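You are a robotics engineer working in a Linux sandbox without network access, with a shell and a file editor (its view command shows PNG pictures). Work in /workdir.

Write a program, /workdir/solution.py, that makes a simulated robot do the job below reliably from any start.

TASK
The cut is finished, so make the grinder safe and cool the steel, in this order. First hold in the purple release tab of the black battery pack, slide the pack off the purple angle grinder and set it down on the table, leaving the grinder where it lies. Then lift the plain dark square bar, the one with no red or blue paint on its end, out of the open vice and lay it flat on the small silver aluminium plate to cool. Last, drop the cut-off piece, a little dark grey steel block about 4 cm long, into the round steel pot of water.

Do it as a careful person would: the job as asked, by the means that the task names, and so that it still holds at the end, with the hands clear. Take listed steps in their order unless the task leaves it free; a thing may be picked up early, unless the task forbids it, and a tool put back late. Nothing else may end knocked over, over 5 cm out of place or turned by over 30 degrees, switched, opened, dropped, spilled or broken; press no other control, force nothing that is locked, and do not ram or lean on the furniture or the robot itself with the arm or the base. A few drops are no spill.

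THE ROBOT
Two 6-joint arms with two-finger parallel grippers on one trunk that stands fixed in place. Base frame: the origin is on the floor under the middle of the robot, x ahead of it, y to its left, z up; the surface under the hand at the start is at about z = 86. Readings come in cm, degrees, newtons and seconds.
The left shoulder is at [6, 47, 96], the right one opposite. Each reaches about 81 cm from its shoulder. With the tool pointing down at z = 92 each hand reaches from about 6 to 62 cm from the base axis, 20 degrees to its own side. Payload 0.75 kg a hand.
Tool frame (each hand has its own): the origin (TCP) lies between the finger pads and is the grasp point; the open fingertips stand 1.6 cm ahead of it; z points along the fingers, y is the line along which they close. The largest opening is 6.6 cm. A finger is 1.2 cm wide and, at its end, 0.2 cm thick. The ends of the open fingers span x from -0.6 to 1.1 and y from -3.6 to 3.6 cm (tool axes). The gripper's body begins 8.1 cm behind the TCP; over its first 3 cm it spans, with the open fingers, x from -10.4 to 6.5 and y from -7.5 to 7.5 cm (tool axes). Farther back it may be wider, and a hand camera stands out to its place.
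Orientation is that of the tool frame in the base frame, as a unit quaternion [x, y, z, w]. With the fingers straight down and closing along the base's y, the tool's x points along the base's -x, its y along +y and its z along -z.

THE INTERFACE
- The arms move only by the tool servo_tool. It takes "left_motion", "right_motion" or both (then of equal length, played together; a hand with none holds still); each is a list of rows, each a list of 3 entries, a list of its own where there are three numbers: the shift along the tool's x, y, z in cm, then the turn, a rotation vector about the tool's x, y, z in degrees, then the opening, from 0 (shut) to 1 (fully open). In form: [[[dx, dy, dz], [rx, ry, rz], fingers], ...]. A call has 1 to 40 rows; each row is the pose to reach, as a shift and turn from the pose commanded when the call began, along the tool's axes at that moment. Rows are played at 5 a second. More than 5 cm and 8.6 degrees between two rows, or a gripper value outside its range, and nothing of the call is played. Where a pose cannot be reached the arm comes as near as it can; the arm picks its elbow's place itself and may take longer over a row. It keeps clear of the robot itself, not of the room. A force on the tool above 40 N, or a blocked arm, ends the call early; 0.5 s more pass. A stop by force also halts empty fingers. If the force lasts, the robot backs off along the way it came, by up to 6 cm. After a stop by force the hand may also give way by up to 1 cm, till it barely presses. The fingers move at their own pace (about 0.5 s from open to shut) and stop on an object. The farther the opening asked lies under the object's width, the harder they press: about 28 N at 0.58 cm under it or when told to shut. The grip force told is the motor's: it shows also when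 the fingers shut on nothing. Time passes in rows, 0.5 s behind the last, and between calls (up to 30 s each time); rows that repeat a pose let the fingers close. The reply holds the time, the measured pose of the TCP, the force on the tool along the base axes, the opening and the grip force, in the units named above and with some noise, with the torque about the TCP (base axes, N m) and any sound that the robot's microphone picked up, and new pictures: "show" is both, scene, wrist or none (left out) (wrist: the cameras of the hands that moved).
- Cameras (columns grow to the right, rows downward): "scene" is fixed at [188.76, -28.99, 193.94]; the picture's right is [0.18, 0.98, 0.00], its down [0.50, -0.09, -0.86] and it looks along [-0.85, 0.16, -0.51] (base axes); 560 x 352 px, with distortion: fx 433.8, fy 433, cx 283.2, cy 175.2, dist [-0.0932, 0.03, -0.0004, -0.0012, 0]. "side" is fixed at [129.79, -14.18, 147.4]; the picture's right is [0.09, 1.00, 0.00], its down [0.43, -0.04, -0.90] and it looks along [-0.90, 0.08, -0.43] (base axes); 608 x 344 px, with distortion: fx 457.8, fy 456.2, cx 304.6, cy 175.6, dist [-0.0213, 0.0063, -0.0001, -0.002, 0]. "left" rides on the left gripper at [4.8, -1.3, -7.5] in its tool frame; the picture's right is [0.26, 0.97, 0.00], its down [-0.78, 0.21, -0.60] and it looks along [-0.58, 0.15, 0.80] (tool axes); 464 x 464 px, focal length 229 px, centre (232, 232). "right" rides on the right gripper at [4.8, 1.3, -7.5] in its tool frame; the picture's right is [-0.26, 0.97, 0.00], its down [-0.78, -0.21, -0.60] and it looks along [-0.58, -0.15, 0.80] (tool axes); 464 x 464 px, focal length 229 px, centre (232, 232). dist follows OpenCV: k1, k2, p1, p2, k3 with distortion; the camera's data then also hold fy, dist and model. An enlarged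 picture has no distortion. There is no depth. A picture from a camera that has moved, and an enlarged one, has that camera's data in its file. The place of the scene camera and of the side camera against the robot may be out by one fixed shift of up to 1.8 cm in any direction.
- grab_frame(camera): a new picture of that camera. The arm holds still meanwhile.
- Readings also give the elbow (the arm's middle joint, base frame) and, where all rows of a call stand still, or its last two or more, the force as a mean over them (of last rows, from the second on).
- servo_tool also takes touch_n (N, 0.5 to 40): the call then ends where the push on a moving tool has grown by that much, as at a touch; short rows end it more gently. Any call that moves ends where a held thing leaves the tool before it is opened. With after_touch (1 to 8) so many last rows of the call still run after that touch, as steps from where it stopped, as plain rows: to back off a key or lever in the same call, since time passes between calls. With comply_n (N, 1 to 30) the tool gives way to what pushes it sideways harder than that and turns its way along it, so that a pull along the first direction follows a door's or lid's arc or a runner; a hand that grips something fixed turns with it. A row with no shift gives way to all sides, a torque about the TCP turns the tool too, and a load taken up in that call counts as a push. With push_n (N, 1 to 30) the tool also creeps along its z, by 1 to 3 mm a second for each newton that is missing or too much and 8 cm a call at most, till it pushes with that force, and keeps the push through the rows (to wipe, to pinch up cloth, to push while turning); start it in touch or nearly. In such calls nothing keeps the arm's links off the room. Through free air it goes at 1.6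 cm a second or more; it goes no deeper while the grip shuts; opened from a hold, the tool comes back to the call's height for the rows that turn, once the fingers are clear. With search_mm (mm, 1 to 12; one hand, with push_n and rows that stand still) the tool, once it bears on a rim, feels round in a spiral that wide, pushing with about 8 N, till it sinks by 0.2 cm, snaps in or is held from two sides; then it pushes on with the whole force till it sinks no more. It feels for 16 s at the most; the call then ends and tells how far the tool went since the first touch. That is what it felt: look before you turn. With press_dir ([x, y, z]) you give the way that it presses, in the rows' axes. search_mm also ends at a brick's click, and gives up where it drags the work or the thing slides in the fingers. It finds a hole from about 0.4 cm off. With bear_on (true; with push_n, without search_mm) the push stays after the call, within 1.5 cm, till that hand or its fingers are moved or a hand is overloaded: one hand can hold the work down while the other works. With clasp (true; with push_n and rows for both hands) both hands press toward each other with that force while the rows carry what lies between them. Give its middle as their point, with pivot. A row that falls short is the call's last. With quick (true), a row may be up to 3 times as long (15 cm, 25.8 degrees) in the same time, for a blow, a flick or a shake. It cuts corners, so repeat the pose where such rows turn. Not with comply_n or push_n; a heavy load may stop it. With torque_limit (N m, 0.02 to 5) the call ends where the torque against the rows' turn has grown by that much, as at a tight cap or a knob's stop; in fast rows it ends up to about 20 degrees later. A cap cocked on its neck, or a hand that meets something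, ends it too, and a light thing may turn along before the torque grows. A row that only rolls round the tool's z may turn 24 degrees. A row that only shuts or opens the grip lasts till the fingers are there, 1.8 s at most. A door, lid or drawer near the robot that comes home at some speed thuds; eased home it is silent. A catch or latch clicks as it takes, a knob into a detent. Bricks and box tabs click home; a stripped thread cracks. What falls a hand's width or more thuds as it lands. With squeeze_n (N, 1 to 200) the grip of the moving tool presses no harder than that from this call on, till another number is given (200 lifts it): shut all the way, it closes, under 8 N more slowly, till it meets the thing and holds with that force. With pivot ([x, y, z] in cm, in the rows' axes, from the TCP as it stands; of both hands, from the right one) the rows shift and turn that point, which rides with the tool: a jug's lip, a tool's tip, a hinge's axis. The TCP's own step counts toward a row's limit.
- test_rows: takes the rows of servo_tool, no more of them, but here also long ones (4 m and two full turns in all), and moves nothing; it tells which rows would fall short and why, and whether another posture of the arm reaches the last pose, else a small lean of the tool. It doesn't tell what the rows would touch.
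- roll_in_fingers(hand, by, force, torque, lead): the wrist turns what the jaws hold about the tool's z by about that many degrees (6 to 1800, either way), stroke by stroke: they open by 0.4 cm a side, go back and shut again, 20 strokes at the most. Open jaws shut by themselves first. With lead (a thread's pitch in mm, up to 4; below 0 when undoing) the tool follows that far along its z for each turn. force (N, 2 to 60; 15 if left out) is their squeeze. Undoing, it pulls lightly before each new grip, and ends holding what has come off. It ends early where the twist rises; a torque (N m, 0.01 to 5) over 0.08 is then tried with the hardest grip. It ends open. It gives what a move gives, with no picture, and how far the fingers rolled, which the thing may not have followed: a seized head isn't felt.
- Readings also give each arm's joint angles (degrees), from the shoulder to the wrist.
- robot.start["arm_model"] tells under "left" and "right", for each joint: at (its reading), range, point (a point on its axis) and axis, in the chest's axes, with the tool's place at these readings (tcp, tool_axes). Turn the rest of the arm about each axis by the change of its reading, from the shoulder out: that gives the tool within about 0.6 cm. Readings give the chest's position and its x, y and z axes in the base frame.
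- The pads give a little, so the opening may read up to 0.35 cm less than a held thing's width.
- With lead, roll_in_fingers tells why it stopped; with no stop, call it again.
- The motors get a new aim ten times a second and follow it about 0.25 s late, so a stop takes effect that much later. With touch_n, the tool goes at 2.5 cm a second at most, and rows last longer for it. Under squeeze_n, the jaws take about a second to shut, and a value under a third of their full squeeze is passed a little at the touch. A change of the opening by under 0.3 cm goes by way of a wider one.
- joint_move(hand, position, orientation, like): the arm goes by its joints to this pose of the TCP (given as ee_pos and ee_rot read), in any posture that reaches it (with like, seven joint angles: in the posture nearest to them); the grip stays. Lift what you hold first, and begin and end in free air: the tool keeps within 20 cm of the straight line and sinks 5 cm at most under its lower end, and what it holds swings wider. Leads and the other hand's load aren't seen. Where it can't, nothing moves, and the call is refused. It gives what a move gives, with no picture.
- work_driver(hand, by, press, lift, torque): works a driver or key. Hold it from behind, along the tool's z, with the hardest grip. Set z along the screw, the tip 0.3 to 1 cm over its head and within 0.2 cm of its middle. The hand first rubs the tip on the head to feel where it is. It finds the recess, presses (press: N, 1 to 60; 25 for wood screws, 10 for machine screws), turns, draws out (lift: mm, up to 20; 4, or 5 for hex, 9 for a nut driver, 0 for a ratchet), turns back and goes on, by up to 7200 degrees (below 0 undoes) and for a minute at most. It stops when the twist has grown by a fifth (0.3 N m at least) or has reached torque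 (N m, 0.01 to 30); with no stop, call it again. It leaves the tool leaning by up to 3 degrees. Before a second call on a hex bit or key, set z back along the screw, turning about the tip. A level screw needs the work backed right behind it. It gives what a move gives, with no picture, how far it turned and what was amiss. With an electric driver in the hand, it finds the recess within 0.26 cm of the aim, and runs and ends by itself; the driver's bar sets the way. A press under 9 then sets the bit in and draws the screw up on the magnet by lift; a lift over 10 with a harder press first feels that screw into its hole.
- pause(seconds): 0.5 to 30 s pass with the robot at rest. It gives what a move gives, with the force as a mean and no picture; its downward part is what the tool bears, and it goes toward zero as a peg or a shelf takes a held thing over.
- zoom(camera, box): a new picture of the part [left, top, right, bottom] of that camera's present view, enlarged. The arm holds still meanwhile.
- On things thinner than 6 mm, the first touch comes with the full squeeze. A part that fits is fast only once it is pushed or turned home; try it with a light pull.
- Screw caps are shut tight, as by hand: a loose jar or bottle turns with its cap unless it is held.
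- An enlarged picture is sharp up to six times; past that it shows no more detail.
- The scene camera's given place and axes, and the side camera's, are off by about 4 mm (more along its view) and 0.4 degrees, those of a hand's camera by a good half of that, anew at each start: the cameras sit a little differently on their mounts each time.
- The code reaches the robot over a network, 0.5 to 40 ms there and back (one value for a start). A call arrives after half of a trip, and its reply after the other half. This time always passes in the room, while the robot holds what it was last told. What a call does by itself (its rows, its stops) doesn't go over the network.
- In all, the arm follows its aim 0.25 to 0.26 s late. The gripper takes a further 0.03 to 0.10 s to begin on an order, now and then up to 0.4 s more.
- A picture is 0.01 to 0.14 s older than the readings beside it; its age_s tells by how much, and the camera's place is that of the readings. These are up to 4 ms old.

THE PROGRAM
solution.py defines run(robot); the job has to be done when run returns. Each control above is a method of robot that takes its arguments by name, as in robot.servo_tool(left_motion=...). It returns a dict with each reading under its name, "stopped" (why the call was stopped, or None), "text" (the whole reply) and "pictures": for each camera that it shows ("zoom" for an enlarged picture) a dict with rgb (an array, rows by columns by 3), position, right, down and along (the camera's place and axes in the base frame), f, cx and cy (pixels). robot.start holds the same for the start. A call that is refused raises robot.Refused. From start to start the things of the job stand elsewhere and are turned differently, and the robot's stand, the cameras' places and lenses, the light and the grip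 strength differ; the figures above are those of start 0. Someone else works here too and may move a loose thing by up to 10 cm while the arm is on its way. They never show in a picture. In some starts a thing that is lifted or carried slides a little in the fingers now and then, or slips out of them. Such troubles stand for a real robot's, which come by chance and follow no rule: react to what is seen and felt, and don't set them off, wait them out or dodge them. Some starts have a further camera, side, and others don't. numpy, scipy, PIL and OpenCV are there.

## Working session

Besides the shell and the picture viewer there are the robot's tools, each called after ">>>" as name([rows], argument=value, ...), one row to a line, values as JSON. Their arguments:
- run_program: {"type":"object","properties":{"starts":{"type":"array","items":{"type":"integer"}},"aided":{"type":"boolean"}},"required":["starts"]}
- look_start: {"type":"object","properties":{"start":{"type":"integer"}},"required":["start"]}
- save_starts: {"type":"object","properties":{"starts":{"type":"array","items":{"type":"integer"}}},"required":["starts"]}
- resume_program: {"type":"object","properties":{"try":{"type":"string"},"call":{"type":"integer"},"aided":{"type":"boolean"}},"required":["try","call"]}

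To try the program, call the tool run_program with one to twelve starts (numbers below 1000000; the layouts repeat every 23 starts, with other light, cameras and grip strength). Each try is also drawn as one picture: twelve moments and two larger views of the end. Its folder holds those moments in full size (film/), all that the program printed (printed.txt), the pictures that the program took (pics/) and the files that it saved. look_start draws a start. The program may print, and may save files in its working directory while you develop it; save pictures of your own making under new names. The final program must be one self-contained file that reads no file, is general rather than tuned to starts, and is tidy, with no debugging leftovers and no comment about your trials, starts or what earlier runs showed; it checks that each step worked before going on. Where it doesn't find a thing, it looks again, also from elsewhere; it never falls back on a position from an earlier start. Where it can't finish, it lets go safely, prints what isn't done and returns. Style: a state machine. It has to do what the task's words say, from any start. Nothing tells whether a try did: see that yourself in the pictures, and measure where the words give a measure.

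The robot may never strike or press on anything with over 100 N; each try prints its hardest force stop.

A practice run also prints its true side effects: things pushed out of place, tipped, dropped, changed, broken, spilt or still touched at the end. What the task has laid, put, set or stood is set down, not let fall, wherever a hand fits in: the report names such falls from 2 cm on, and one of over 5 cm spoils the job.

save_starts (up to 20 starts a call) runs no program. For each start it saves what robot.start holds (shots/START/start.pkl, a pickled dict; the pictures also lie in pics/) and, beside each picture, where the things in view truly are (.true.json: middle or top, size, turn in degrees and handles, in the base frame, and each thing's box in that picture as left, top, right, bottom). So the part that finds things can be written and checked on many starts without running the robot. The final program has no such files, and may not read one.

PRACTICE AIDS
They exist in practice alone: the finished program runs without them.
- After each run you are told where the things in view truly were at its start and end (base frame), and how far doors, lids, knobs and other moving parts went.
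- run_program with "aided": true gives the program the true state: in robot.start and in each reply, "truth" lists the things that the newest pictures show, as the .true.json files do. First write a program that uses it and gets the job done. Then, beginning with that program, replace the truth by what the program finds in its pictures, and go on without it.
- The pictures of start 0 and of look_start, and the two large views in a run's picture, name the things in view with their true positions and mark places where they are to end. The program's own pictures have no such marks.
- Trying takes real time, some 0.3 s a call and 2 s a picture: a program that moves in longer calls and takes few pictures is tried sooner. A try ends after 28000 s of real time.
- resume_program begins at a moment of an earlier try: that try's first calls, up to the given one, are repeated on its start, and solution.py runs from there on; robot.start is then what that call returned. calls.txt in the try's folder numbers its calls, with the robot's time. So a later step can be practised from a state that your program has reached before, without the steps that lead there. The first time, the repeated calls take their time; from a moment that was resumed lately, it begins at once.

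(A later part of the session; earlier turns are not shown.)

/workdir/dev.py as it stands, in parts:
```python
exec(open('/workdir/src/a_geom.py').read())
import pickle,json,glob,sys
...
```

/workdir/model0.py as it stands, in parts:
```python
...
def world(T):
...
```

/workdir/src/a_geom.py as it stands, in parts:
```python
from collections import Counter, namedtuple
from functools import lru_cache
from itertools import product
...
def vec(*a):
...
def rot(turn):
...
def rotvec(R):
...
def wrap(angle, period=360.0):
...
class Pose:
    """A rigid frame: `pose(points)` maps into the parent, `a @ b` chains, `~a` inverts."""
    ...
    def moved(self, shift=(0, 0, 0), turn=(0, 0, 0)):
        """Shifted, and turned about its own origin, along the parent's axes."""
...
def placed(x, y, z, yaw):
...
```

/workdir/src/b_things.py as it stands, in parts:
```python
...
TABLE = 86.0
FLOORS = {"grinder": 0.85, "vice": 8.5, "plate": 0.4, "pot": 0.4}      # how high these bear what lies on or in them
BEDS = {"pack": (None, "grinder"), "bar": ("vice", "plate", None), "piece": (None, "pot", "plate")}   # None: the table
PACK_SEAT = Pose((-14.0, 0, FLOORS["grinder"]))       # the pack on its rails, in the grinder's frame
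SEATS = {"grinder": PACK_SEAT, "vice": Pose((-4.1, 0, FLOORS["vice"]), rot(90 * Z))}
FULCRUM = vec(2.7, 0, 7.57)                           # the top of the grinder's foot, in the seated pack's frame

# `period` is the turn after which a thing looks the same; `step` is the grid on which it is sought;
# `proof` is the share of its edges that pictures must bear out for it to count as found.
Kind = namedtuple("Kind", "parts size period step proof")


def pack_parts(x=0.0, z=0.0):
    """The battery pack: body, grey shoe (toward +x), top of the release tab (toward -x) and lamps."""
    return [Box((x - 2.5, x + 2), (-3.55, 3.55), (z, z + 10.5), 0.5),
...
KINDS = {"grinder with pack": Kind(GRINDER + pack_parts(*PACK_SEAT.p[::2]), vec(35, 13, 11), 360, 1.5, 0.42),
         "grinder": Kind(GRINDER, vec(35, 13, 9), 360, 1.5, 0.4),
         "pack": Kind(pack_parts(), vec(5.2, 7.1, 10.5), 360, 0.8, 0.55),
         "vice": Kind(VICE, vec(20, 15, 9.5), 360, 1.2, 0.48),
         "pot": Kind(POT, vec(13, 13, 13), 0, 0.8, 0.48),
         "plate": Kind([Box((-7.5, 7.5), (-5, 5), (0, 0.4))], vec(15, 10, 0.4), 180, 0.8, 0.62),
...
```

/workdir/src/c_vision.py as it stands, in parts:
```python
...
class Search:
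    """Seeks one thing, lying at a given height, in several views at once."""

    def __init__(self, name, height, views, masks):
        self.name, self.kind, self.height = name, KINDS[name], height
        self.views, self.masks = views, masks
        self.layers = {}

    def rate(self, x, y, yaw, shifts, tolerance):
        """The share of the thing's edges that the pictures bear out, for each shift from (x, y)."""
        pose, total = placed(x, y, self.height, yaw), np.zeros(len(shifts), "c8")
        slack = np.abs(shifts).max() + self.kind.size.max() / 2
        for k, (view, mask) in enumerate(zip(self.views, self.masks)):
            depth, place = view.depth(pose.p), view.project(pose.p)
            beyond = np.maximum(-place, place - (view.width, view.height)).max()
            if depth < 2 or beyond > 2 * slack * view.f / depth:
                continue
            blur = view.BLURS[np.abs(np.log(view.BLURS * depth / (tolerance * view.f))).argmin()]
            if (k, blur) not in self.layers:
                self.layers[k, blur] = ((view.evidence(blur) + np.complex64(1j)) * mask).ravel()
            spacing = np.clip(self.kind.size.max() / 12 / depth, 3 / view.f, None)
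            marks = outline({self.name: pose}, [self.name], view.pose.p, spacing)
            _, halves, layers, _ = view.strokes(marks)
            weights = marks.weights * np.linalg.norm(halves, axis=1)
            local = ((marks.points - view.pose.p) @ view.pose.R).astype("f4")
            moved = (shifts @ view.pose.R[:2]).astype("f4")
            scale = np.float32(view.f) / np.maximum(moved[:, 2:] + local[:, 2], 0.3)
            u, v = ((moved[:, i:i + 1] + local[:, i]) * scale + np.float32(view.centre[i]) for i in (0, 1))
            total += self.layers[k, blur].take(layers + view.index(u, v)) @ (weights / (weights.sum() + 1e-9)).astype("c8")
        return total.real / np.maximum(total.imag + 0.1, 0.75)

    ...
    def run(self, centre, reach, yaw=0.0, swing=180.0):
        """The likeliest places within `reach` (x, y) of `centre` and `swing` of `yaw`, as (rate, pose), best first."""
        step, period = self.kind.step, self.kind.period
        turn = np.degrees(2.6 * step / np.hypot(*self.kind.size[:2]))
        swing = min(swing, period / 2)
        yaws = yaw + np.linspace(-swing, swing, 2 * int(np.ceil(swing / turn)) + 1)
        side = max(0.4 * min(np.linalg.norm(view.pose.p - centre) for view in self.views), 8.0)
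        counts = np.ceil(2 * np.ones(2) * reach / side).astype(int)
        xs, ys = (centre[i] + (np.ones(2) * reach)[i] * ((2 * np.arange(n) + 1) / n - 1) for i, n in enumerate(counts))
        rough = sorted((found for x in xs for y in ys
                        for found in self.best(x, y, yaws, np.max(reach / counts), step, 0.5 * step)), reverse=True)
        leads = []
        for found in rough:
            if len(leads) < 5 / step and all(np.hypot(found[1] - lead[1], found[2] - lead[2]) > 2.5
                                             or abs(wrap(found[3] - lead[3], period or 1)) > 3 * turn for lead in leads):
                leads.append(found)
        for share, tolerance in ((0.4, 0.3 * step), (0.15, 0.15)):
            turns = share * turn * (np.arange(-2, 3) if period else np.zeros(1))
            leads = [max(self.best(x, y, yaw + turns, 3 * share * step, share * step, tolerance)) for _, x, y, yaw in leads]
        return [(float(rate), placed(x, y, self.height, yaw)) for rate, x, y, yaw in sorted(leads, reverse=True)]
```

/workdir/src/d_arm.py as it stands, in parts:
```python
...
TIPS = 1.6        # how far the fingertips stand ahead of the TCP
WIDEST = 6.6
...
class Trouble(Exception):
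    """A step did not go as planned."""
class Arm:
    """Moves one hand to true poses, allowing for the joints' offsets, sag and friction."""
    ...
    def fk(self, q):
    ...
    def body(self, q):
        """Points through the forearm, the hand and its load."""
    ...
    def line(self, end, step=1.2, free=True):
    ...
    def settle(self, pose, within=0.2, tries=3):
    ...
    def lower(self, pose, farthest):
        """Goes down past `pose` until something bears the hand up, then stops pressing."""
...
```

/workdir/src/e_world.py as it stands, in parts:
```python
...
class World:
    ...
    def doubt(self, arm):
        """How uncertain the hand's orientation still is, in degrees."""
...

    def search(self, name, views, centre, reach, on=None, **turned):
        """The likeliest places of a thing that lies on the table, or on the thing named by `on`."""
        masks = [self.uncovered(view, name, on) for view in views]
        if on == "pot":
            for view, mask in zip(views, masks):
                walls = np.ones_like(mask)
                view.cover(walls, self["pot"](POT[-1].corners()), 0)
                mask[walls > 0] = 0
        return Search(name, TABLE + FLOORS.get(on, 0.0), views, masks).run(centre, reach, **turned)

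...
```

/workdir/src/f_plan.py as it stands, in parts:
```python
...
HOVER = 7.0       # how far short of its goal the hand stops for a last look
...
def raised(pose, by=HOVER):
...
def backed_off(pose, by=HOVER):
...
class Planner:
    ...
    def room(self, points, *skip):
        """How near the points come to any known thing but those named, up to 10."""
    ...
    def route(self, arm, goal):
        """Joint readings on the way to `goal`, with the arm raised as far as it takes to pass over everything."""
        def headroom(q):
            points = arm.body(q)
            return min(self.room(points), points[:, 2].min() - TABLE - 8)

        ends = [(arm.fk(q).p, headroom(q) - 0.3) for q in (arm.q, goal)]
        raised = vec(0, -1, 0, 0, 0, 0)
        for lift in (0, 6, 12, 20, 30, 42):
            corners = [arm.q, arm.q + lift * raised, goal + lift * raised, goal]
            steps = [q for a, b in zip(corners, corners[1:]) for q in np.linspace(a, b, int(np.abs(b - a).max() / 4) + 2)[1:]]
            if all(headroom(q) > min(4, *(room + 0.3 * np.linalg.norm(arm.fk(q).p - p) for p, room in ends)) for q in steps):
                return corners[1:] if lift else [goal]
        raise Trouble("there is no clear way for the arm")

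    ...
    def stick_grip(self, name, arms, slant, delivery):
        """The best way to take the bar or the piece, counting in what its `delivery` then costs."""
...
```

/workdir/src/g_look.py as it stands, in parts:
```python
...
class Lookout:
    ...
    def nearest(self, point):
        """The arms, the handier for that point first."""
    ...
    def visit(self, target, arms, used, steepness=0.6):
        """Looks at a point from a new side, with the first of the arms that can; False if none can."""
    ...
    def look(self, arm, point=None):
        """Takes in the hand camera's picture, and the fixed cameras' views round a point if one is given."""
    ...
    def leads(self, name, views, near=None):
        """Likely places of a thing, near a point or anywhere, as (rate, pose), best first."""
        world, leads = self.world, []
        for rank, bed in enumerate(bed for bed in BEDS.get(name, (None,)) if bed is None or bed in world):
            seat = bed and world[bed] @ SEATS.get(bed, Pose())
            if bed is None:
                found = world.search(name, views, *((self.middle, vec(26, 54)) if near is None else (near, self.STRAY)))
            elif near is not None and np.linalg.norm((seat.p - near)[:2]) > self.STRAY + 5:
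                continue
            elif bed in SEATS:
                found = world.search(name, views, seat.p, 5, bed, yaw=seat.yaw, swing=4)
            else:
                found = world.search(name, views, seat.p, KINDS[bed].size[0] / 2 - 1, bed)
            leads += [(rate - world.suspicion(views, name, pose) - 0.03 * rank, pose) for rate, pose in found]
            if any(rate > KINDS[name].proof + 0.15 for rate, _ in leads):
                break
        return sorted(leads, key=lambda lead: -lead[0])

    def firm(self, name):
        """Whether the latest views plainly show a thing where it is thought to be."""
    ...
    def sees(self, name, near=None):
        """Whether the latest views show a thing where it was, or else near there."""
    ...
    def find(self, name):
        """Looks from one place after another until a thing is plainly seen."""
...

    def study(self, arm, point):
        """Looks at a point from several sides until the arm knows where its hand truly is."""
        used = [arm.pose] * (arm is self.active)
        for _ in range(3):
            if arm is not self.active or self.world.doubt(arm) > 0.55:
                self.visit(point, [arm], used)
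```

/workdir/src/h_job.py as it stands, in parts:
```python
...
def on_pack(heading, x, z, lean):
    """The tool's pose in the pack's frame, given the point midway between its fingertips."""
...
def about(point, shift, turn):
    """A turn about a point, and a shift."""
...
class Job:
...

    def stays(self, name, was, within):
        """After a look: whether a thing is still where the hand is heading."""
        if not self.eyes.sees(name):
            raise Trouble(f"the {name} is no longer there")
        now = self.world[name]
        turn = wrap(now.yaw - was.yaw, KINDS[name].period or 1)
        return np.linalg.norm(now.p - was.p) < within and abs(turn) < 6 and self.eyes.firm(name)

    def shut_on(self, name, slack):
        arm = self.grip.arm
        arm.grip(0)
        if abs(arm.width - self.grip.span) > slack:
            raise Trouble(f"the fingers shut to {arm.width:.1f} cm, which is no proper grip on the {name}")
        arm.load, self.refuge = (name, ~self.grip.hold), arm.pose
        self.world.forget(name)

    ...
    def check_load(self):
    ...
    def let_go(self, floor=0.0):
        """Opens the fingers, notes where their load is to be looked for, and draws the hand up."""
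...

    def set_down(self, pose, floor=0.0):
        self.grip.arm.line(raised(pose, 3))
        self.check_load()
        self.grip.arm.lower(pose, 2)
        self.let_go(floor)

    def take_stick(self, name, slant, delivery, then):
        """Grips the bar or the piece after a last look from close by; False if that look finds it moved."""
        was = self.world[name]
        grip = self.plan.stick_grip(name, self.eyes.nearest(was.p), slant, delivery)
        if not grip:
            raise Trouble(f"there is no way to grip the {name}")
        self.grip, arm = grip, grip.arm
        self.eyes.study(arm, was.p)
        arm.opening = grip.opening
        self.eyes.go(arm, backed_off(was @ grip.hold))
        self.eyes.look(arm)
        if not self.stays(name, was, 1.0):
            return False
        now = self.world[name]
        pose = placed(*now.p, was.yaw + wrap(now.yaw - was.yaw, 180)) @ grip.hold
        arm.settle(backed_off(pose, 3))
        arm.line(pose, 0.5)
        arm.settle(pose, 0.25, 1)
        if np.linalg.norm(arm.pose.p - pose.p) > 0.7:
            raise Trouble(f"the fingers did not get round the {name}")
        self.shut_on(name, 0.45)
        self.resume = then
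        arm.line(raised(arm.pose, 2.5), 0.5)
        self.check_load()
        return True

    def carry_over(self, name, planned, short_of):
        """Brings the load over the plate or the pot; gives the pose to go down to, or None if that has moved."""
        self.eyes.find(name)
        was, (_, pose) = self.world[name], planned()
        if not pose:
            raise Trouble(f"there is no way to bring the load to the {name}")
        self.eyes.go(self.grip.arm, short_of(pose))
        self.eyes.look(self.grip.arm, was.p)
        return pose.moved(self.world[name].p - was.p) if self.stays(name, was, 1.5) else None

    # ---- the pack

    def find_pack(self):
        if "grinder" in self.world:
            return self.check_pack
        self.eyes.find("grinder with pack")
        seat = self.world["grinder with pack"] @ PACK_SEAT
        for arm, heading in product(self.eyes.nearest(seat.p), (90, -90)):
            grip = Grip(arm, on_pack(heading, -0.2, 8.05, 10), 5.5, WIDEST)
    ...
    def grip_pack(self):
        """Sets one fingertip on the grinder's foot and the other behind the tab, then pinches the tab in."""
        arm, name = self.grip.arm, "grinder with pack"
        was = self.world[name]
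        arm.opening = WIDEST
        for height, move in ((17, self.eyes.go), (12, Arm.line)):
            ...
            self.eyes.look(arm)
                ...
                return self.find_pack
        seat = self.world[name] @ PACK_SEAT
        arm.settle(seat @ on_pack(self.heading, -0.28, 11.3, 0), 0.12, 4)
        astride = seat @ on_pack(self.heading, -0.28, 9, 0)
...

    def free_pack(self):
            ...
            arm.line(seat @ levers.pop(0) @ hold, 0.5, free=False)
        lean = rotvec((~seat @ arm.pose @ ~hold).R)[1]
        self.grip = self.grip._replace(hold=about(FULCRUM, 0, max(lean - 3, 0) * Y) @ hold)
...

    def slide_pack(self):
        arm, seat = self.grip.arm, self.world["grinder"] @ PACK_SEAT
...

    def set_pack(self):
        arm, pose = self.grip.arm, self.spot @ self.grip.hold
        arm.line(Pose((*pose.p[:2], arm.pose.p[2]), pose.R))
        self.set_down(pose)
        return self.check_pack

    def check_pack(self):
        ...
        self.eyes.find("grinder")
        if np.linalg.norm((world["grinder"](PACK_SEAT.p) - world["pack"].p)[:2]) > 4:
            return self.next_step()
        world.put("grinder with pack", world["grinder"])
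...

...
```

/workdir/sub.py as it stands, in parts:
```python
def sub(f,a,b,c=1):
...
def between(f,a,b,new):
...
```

```bash
cd /workdir; python - <<'E'
from sub import *
between('src/f_plan.py','        def headroom(q):','        raise Trouble("there is no clear','''        def margins(q):
            points = arm.body(q)
            return vec(self.room(points), points[:, 2].min() - TABLE - 8)

        def clear(q):
            """Near either end of the way, the margins need only grow from what they are there."""
            needed = [at + vec(0.3, 0.7) * np.linalg.norm(arm.fk(q).p - p) for p, at in ends]
            return np.all(margins(q) > np.minimum(4, np.minimum(*needed)))

        ends = [(arm.fk(q).p, margins(q) - 0.4) for q in (arm.q, goal)]
        for lift in (0, 6, 12, 20, 30, 42):
            up = vec(0, -lift, 0, 0, 0, 0)
            corners = [arm.q, arm.q + up, goal + up, goal]
            if all(clear(q) for a, b in zip(corners, corners[1:]) for q in np.linspace(a, b, int(np.abs(b - a).max() / 3) + 2)):
                return corners[1:] if lift else [goal]
''')
between('src/b_things.py','FLOORS =','# `period`','''FLOORS = {"grinder": 0.85, "vice": 8.5, "plate": 0.4, "pot": 0.4}      # how high these bear what lies on or in them
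PACK_SEAT = Pose((-14.0, 0, FLOORS["grinder"]))       # the pack on its rails, in the grinder's frame
SEATS = {"grinder": PACK_SEAT, "vice": Pose((-4.1, 0, FLOORS["vice"]), rot(90 * Z))}
FULCRUM = vec(2.7, 0, 7.57)                           # the top of the grinder's foot, in the seated pack's frame

# What a thing may lie on (None is the table) and how, the likeliest first.
UPRIGHT = Pose()
TOPPLED = (Pose((5.25, 0, 2.6), rot(-90 * Y)), Pose((-5.25, 0, 2.6), rot(90 * Y)), Pose((0, 5.25, 3.55), rot(90 * X)))
BEDS = {"pack": [(None, UPRIGHT), ("grinder", UPRIGHT), *((None, rest) for rest in TOPPLED)],
        "bar": [(bed, UPRIGHT) for bed in ("vice", "plate", None)],
        "piece": [(bed, UPRIGHT) for bed in (None, "pot", "plate")]}

''')
sub('src/c_vision.py','''Seeks one thing, lying at a given height, in several views at once."""

    def __init__(self, name, height, views, masks):
        self.name, self.kind, self.height = name, KINDS[name], height
''','''Seeks one thing in several views at once; `rest` is its pose but for a shift and turn on the level."""

    def __init__(self, name, rest, views, masks):
        self.name, self.kind, self.rest = name, KINDS[name], rest
''')
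sub('src/c_vision.py','pose, total = placed(x, y, self.height, yaw),','pose, total = placed(x, y, 0, yaw) @ self.rest,')
sub('src/c_vision.py','placed(x, y, self.height, yaw)) for rate','placed(x, y, 0, yaw) @ self.rest) for rate')
sub('src/e_world.py','def search(self, name, views, centre, reach, on=None, **turned):','def search(self, name, on, rest, views, centre, reach, **turned):')
sub('src/e_world.py','Search(name, TABLE + FLOORS.get(on, 0.0), views, masks)','Search(name, rest.moved((TABLE + FLOORS.get(on, 0)) * Z), views, masks)')
between('src/g_look.py','        for rank, bed in enumerate','            leads += [','''        for rank, (bed, rest) in enumerate(BEDS.get(name, [(None, UPRIGHT)])):
            seat = world[bed] @ SEATS.get(bed, Pose()) if bed in world else None
            search = partial(world.search, name, bed, rest, views)
            if bed is None:
                found = search(self.middle, vec(26, 54)) if near is None else search(near, self.STRAY)
            elif not seat or near is not None and np.linalg.norm((seat.p - near)[:2]) > self.STRAY + 5:
                continue
            elif bed in SEATS:
                found = search(seat.p, 5, yaw=seat.yaw, swing=4)
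            else:
                found = search(seat.p, KINDS[bed].size[0] / 2 - 1)
''')
sub('src/g_look.py','- 0.03 * rank','- 0.02 * rank')
sub('src/a_geom.py','from functools import lru_cache','from functools import lru_cache, partial')
between('src/h_job.py','    def stays(','    def shut_on','''    def approach(self, name, arm, poses, within, wide=False):
        """Nears a thing through these poses, with a look at each; gives its small shift, or None if it has moved."""
        was, shift = self.world[name], Pose()
        for pose in poses:
            (self.eyes.go if pose is poses[0] else Arm.line)(arm, shift @ pose)
            self.eyes.look(arm, was.p if wide else None)
            if not self.eyes.sees(name):
                raise Trouble(f"the {name} is no longer there")
            now, period = self.world[name], KINDS[name].period
            turn = wrap(now.yaw - was.yaw, period) if period else 0
            if np.linalg.norm(now.p - was.p) > within or abs(turn) > 6 or not self.eyes.firm(name):
                arm.line(shift @ poses[0])
                return None
            shift = about(was.p, now.p - was.p, turn * Z)
        return shift

''')
between('src/h_job.py','    def set_down(','    # ---- the pack','''    def set_down(self, pose, floor=0.0):
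        self.check_load()
        self.grip.arm.lower(pose, 2)
        self.let_go(floor)

    def take_stick(self, name, slant, delivery, then):
        """Grips the bar or the piece and lifts it; False if a look on the way finds it moved."""
        at = self.world[name]
        grip = self.plan.stick_grip(name, self.eyes.nearest(at.p), slant, delivery)
        if not grip:
            raise Trouble(f"there is no way to grip the {name}")
        self.grip, arm = grip, grip.arm
        self.eyes.study(arm, at.p)
        arm.opening, at = grip.opening, self.world[name] if self.world.near(name, at) else None
        shift = at and self.approach(name, arm, [backed_off(at @ grip.hold, by) for by in (HOVER, 3)], 1.0)
        if not shift:
            return False
        pose = shift @ at @ grip.hold
        arm.settle(backed_off(pose, 3))
        arm.line(pose, 0.5)
        arm.settle(pose, 0.25, 1)
        if np.linalg.norm(arm.pose.p - pose.p) > 0.7:
            raise Trouble(f"the fingers did not get round the {name}")
        self.shut_on(name, 0.45)
        self.resume = then
        arm.line(raised(arm.pose, 3), 0.5)
        self.check_load()
        arm.line(backed_off(arm.pose, 4))
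        return True

    def carry_over(self, name, planned, short_of):
        """Brings the load to the plate or the pot; gives the pose to leave it at, or None if that has moved."""
        self.eyes.find(name)
        _, pose = planned()
        if not pose:
            raise Trouble(f"there is no way to bring the load to the {name}")
        shift = self.approach(name, self.grip.arm, [short_of(pose, by) for by in (HOVER, 2.5)], 1.5, wide=True)
        return shift and shift @ pose

''')
sub('src/h_job.py','''        self.eyes.study(arm, at.p)
        arm.opening, at = grip.opening, self.world[name] if self.world.near(name, at) else None
        shift = at and self.approach(name, arm, [backed_off(at @ grip.hold, by) for by in (HOVER, 3)], 1.0)
''','''        if self.eyes.study(arm, at.p):
            return False
        arm.opening = grip.opening
        shift = self.approach(name, arm, [backed_off(at @ grip.hold, by) for by in (HOVER, 3)], 1.0)
''')
sub('src/h_job.py','False if a look on the way finds it moved.','False if what is seen on the way calls for a new plan.')
between('src/g_look.py','    def study(',None,'''    def study(self, arm, point):
        """Looks at a point from several sides until the arm knows where its hand truly is; True if that took a look."""
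        used = [arm.pose] * (arm is self.active)
        known = len(used)
        for _ in range(3):
            if arm is not self.active or self.world.doubt(arm) > 0.55:
                self.visit(point, [arm], used)
        return len(used) > known


''')
between('src/h_job.py','''        was = self.world[name]
        arm.opening = WIDEST''','''        arm.settle(seat @ on_pack''','''        seat, arm.opening = self.world[name] @ PACK_SEAT, WIDEST
        shift = self.approach(name, arm, [seat @ on_pack(self.heading, -0.28, height, 0) for height in (17, 12)], 1.5)
        if not shift:
            return self.find_pack
        seat = shift @ seat
''')
between('src/h_job.py','        lean = rotvec((~seat','    def slide_pack','''        popped = Pose(arm.pose(TIPS * Z) * (1, 1, 0) + seat.p * Z, seat.R)
        self.grip = self.grip._replace(hold=on_pack(self.heading, -0.05, FULCRUM[2], 0), span=5.3)
        for back, lean in ((0.4, 10), (0.7, 5), (0.7, 0)):
            arm.line(popped @ about(FULCRUM, (0.05 - back, 0, -0.3), lean * Y) @ self.grip.hold, 0.4, free=False)
        if arm.heard.rfind("pop") < arm.heard.rfind("snap"):
            self.grip = self.grip._replace(hold=hold)
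            return self.free_pack
        arm.load, self.resume = ("pack", ~self.grip.hold), self.slide_pack
        return self.slide_pack

''')
sub('src/h_job.py','''        arm.line(Pose((*pose.p[:2], arm.pose.p[2]), pose.R))
''','''        arm.line(Pose((*pose.p[:2], arm.pose.p[2]), pose.R))
        arm.line(raised(pose, 3))
''')
sub('src/h_job.py','''        if np.linalg.norm((world["grinder"](PACK_SEAT.p) - world["pack"].p)[:2]) > 4:
''','''        if np.linalg.norm(world["grinder"](PACK_SEAT.p) - world["pack"].p) > 4 or world["pack"].R[2, 2] < 0.5:
''')
E
sed -n '/def free_pack/,/def set_pack/p' src/h_job.py
```

```text
    def free_pack(self):
        """Levers the pack over its detent; the front fingertip holds the grinder down, and a push adds to the grip."""
        arm, seat, hold = self.grip.arm, self.world["grinder"] @ PACK_SEAT, self.grip.hold
        levers = [about(FULCRUM, (push, 0, -0.55), lean * Y) for push in (0.7, 1.3) for lean in range(0, 13, 3)]
        while arm.heard.rfind("pop") <= arm.heard.rfind("snap"):
            if not levers:
                self.resume = None
                raise Trouble("the pack does not come free")
            arm.line(seat @ levers.pop(0) @ hold, 0.5, free=False)
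        popped = Pose(arm.pose(TIPS * Z) * (1, 1, 0) + seat.p * Z, seat.R)
        self.grip = self.grip._replace(hold=on_pack(self.heading, -0.05, FULCRUM[2], 0), span=5.3)
        for back, lean in ((0.4, 10), (0.7, 5), (0.7, 0)):
            arm.line(popped @ about(FULCRUM, (0.05 - back, 0, -0.3), lean * Y) @ self.grip.hold, 0.4, free=False)
        if arm.heard.rfind("pop") < arm.heard.rfind("snap"):
            self.grip = self.grip._replace(hold=hold)
            return self.free_pack
        arm.load, self.resume = ("pack", ~self.grip.hold), self.slide_pack
        return self.slide_pack

    def slide_pack(self):
        arm, seat = self.grip.arm, self.world["grinder"] @ PACK_SEAT
        arm.line(raised(seat @ self.grip.hold, 3), 0.3)
        self.check_load()
        self.eyes.look(arm, seat.p)
        lying, *tipped = (self.world.share(self.eyes.views, "grinder", self.world["grinder"] @ about(15 * X, 0, tilt * Y))
                          for tilt in (0, 3, 4, 5, 6))
        if max(tipped) > lying + 0.05:
            arm.heard, self.resume = "", None
            raise Trouble("the grinder came up with the pack")
        arm.line(raised(seat @ self.grip.hold, 9.5), 0.6)
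        self.refuge, self.resume = self.spot @ self.grip.hold, self.set_pack
        return self.set_pack

    def set_pack(self):
```

```bash
cd /workdir && ls && wc -l src/*.py && cat build.sh && cat src/h_job.py
```

```text
__pycache__
arm0.py
brief.py
build.sh
calib.py
dev.py
dumptruth.py
e1.py
e10.py
e11.py
e12.py
e13.py
e2.py
e3.py
e4.py
e5.py
e6.py
e7.py
e8.py
e9.py
errmodel.py
exp.sh
explib.py
fingers.py
fit0.pkl
fit1.pkl
fitdev.py
fitdims.py
fitgive.py
kin.py
lib.py
model0.py
mont.py
off.py
pics
reach.py
rect.py
runs
sfm.py
shots
showlog.py
solution.py
src
start0
sub.py
t1.py
t2.py
t3.py
t4.py
t5.py
t6.py
t7.py
t8.py
t9.py
tail.py
tau.py
tr.py
v
  173 src/a_geom.py
   82 src/b_things.py
  180 src/c_vision.py
  186 src/d_arm.py
  223 src/e_world.py
  173 src/f_plan.py
  166 src/g_look.py
  311 src/h_job.py
 1494 total
#!/bin/bash
cd /workdir; cat src/[a-z]_*.py > solution.py; [ "$1" = final ] || cat tail.py >> solution.py; python -m py_compile solution.py
# ---------------------------------------------------------------- the job

def on_pack(heading, x, z, lean):
    """The tool's pose in the pack's frame, given the point midway between its fingertips."""
    return backed_off(Pose((x, 0, z), rot(lean * Y) @ pointing(heading, 0)), TIPS)


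def about(point, shift, turn):
    """A turn about a point, and a shift."""
    return Pose(point).moved(shift, turn) @ ~Pose(point)


class Job:
    """A state machine: each state is a method that does its part, checks it and gives the next state."""

    ATTEMPTS = 6

    def __init__(self, robot):
        self.robot = robot
        self.world = World({side: Arm(robot, side) for side in ("left", "right")})
        self.plan = Planner(self.world)
        self.eyes = Lookout(robot, self.world, self.plan)
        self.steps = [("the pack is not off the grinder and set down on the table", self.find_pack),
                      ("the bar is not laid on the plate", self.find_bar),
                      ("the piece is not in the pot", self.find_piece)]
        self.grip = None          # the grip in use
        self.refuge = None        # the tool's pose at which its load can safely be left
        self.resume = None        # the state that goes on with that load
        self.heading = None       # which way round the hand takes the pack
        self.spot = None          # where the pack is to stand

    def run(self):
        state, entered = self.survey, Counter()
        while state:
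            entered[len(self.steps), state] += 1
            if entered[len(self.steps), state] > self.ATTEMPTS:
                state = {self.give_up: self.finish, self.finish: None}.get(state, self.give_up)
                continue
            try:
                state = state()
            except (Trouble, self.robot.Refused) as trouble:
                print(f"{state.__name__}: {trouble}")
                state = state if state in (self.survey, self.give_up, self.finish) else self.recover
        for step, _ in self.steps:
            print("Not done:", step)

    def next_step(self):
        del self.steps[0]
        return self.steps[0][1] if self.steps else self.finish

    def survey(self):
        self.eyes.survey(["grinder with pack", "vice", "pot"], ["bar", "plate", "piece"])
        return self.find_pack

    # ---- taking hold and letting go

    def approach(self, name, arm, poses, within, wide=False):
        """Nears a thing through these poses, with a look at each; gives its small shift, or None if it has moved."""
        was, shift = self.world[name], Pose()
        for pose in poses:
            (self.eyes.go if pose is poses[0] else Arm.line)(arm, shift @ pose)
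            self.eyes.look(arm, was.p if wide else None)
            if not self.eyes.sees(name):
                raise Trouble(f"the {name} is no longer there")
            now, period = self.world[name], KINDS[name].period
            turn = wrap(now.yaw - was.yaw, period) if period else 0
            if np.linalg.norm(now.p - was.p) > within or abs(turn) > 6 or not self.eyes.firm(name):
                arm.line(shift @ poses[0])
                return None
            shift = about(was.p, now.p - was.p, turn * Z)
        return shift

    def shut_on(self, name, slack):
        arm = self.grip.arm
        arm.grip(0)
        if abs(arm.width - self.grip.span) > slack:
            raise Trouble(f"the fingers shut to {arm.width:.1f} cm, which is no proper grip on the {name}")
        arm.load, self.refuge = (name, ~self.grip.hold), arm.pose
        self.world.forget(name)

    def holding(self):
        return bool(self.grip and self.grip.arm.load) and self.grip.arm.width > self.grip.span - 0.7

    def check_load(self):
        if not self.holding():
            raise Trouble("the load has left the fingers")

    def let_go(self, floor=0.0):
        """Opens the fingers, notes where their load is to be looked for, and draws the hand up."""
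        arm = self.grip.arm
        if arm.load:
            pose = arm.pose @ arm.load[1]
            self.world.put(arm.load[0], placed(*pose.p[:2], TABLE + floor, pose.yaw))
        arm.grip(self.grip.opening)
        arm.load, self.resume, self.eyes.views = None, None, []
        if arm.pose.p[2] < TABLE + 16:
            arm.line(backed_off(arm.pose, 5), 0.8)

    def set_down(self, pose, floor=0.0):
        self.check_load()
        self.grip.arm.lower(pose, 2)
        self.let_go(floor)

    def take_stick(self, name, slant, delivery, then):
        """Grips the bar or the piece and lifts it; False if what is seen on the way calls for a new plan."""
        at = self.world[name]
        grip = self.plan.stick_grip(name, self.eyes.nearest(at.p), slant, delivery)
        if not grip:
            raise Trouble(f"there is no way to grip the {name}")
        self.grip, arm = grip, grip.arm
        if self.eyes.study(arm, at.p):
            return False
        arm.opening = grip.opening
        shift = self.approach(name, arm, [backed_off(at @ grip.hold, by) for by in (HOVER, 3)], 1.0)
        if not shift:
            return False
        pose = shift @ at @ grip.hold
        arm.settle(backed_off(pose, 3))
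        arm.line(pose, 0.5)
        arm.settle(pose, 0.25, 1)
        if np.linalg.norm(arm.pose.p - pose.p) > 0.7:
            raise Trouble(f"the fingers did not get round the {name}")
        self.shut_on(name, 0.45)
        self.resume = then
        arm.line(raised(arm.pose, 3), 0.5)
        self.check_load()
        arm.line(backed_off(arm.pose, 4))
        return True

    def carry_over(self, name, planned, short_of):
        """Brings the load to the plate or the pot; gives the pose to leave it at, or None if that has moved."""
        self.eyes.find(name)
        _, pose = planned()
        if not pose:
            raise Trouble(f"there is no way to bring the load to the {name}")
        shift = self.approach(name, self.grip.arm, [short_of(pose, by) for by in (HOVER, 2.5)], 1.5, wide=True)
        return shift and shift @ pose

    # ---- the pack

    def find_pack(self):
        if "grinder" in self.world:
            return self.check_pack
        self.eyes.find("grinder with pack")
        seat = self.world["grinder with pack"] @ PACK_SEAT
        for arm, heading in product(self.eyes.nearest(seat.p), (90, -90)):
            grip = Grip(arm, on_pack(heading, -0.2, 8.05, 10), 5.5, WIDEST)
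            if self.plan.strain(arm, [raised(seat @ grip.hold, up) for up in (0, 10)]) < BARRED:
                self.eyes.study(arm, seat.p)
                self.grip, self.heading, self.spot = grip, heading, self.plan.pack_spot(grip, seat, self.eyes.views)
                if self.spot:
                    return self.grip_pack
        raise Trouble("there is no way to take the pack off and set it down")

    def grip_pack(self):
        """Sets one fingertip on the grinder's foot and the other behind the tab, then pinches the tab in."""
        arm, name = self.grip.arm, "grinder with pack"
        seat, arm.opening = self.world[name] @ PACK_SEAT, WIDEST
        shift = self.approach(name, arm, [seat @ on_pack(self.heading, -0.28, height, 0) for height in (17, 12)], 1.5)
        if not shift:
            return self.find_pack
        seat = shift @ seat
        arm.settle(seat @ on_pack(self.heading, -0.28, 11.3, 0), 0.12, 4)
        astride = seat @ on_pack(self.heading, -0.28, 9, 0)
        arm.line(astride, 0.5)
        if arm.pose.p[2] > astride.p[2] + 0.5:
            raise Trouble("a finger has met the top of the pack")
        arm.line(raised(seat @ self.grip.hold, -0.35), 0.3, free=False)
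        self.shut_on("pack", 0.25)
        self.world.put("grinder", self.world[name], 0.7)
        self.world.forget(name)
        self.resume = self.free_pack
        return self.free_pack

    def free_pack(self):
        """Levers the pack over its detent; the front fingertip holds the grinder down, and a push adds to the grip."""
        arm, seat, hold = self.grip.arm, self.world["grinder"] @ PACK_SEAT, self.grip.hold
        levers = [about(FULCRUM, (push, 0, -0.55), lean * Y) for push in (0.7, 1.3) for lean in range(0, 13, 3)]
        while arm.heard.rfind("pop") <= arm.heard.rfind("snap"):
            if not levers:
                self.resume = None
                raise Trouble("the pack does not come free")
            arm.line(seat @ levers.pop(0) @ hold, 0.5, free=False)
        popped = Pose(arm.pose(TIPS * Z) * (1, 1, 0) + seat.p * Z, seat.R)
        self.grip = self.grip._replace(hold=on_pack(self.heading, -0.05, FULCRUM[2], 0), span=5.3)
        for back, lean in ((0.4, 10), (0.7, 5), (0.7, 0)):
            arm.line(popped @ about(FULCRUM, (0.05 - back, 0, -0.3), lean * Y) @ self.grip.hold, 0.4, free=False)
        if arm.heard.rfind("pop") < arm.heard.rfind("snap"):
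            self.grip = self.grip._replace(hold=hold)
            return self.free_pack
        arm.load, self.resume = ("pack", ~self.grip.hold), self.slide_pack
        return self.slide_pack

    def slide_pack(self):
        arm, seat = self.grip.arm, self.world["grinder"] @ PACK_SEAT
        arm.line(raised(seat @ self.grip.hold, 3), 0.3)
        self.check_load()
        self.eyes.look(arm, seat.p)
        lying, *tipped = (self.world.share(self.eyes.views, "grinder", self.world["grinder"] @ about(15 * X, 0, tilt * Y))
                          for tilt in (0, 3, 4, 5, 6))
        if max(tipped) > lying + 0.05:
            arm.heard, self.resume = "", None
            raise Trouble("the grinder came up with the pack")
        arm.line(raised(seat @ self.grip.hold, 9.5), 0.6)
        self.refuge, self.resume = self.spot @ self.grip.hold, self.set_pack
        return self.set_pack

    def set_pack(self):
        arm, pose = self.grip.arm, self.spot @ self.grip.hold
        arm.line(Pose((*pose.p[:2], arm.pose.p[2]), pose.R))
        arm.line(raised(pose, 3))
        self.set_down(pose)
        return self.check_pack

    def check_pack(self):
        world = self.world
        self.eyes.find("pack")
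        self.eyes.find("grinder")
        if np.linalg.norm(world["grinder"](PACK_SEAT.p) - world["pack"].p) > 4 or world["pack"].R[2, 2] < 0.5:
            return self.next_step()
        world.put("grinder with pack", world["grinder"])
        world.forget("grinder")
        world.forget("pack")
        return self.find_pack

    # ---- the bar

    def find_bar(self):
        self.eyes.find("plate")
        self.eyes.find("bar")
        return self.grip_bar

    def grip_bar(self):
        return self.lay_bar if self.take_stick("bar", 35, self.plan.laying, self.lay_bar) else self.grip_bar

    def lay_bar(self):
        pose = self.carry_over("plate", lambda: self.plan.laying(self.grip, self.eyes.views), raised)
        if not pose:
            return self.lay_bar
        self.set_down(pose, FLOORS["plate"])
        return self.check_bar

    def check_bar(self):
        self.eyes.find("bar")
        self.eyes.find("plate")
        off = (~self.world["plate"])(self.world["bar"].p)
        if np.any(np.abs(off[:2]) > KINDS["plate"].size[:2] / 4):
            raise Trouble("the bar does not lie over the middle of the plate")
        return self.next_step()

    # ---- the piece

    def piece_in_pot(self):
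        return np.linalg.norm(self.world["piece"].p - self.world["pot"].p) < KINDS["pot"].size[0] / 2

    def find_piece(self):
        self.eyes.find("piece")
        return self.next_step() if self.piece_in_pot() else self.grip_piece

    def grip_piece(self):
        dropping = lru_cache(self.plan.dropping)
        taken = self.take_stick("piece", 0, lambda grip: dropping(grip.arm, grip.span), self.drop_piece)
        return self.drop_piece if taken else self.grip_piece

    def drop_piece(self):
        self.grip = self.grip._replace(opening=self.grip.span + 1.2)
        pose = self.carry_over("pot", lambda: self.plan.dropping(self.grip.arm, self.grip.span), backed_off)
        if not pose:
            return self.drop_piece
        self.grip.arm.line(pose)
        self.check_load()
        self.let_go(FLOORS["pot"])
        return self.check_piece

    def check_piece(self):
        pot = self.world["pot"].p
        self.eyes.visit(pot, self.eyes.nearest(pot), [], 0.93)
        return self.next_step() if self.eyes.sees("piece") and self.piece_in_pot() else self.find_piece

    # ---- when things go wrong, and the end

    def leave_load(self):
        """Sets down whatever the hand still holds, and frees the hand."""
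        arm = self.grip.arm
        if self.holding():
            if np.linalg.norm((arm.pose.p - self.refuge.p)[:2]) > 2:
                self.eyes.go(arm, raised(self.refuge, 3))
            arm.lower(self.refuge, 2)
        self.let_go()

    def recover(self):
        """Goes on with a load that is still held; otherwise takes the step up again from its beginning."""
        self.eyes.views = []
        if self.holding() and self.resume:
            return self.resume
        if self.grip:
            self.leave_load()
        return self.steps[0][1]

    def give_up(self):
        if self.grip:
            self.leave_load()
        return self.finish

    def finish(self):
        for arm in self.eyes.arms:
            self.eyes.park(arm)


def run(robot):
    Job(robot).run()
```

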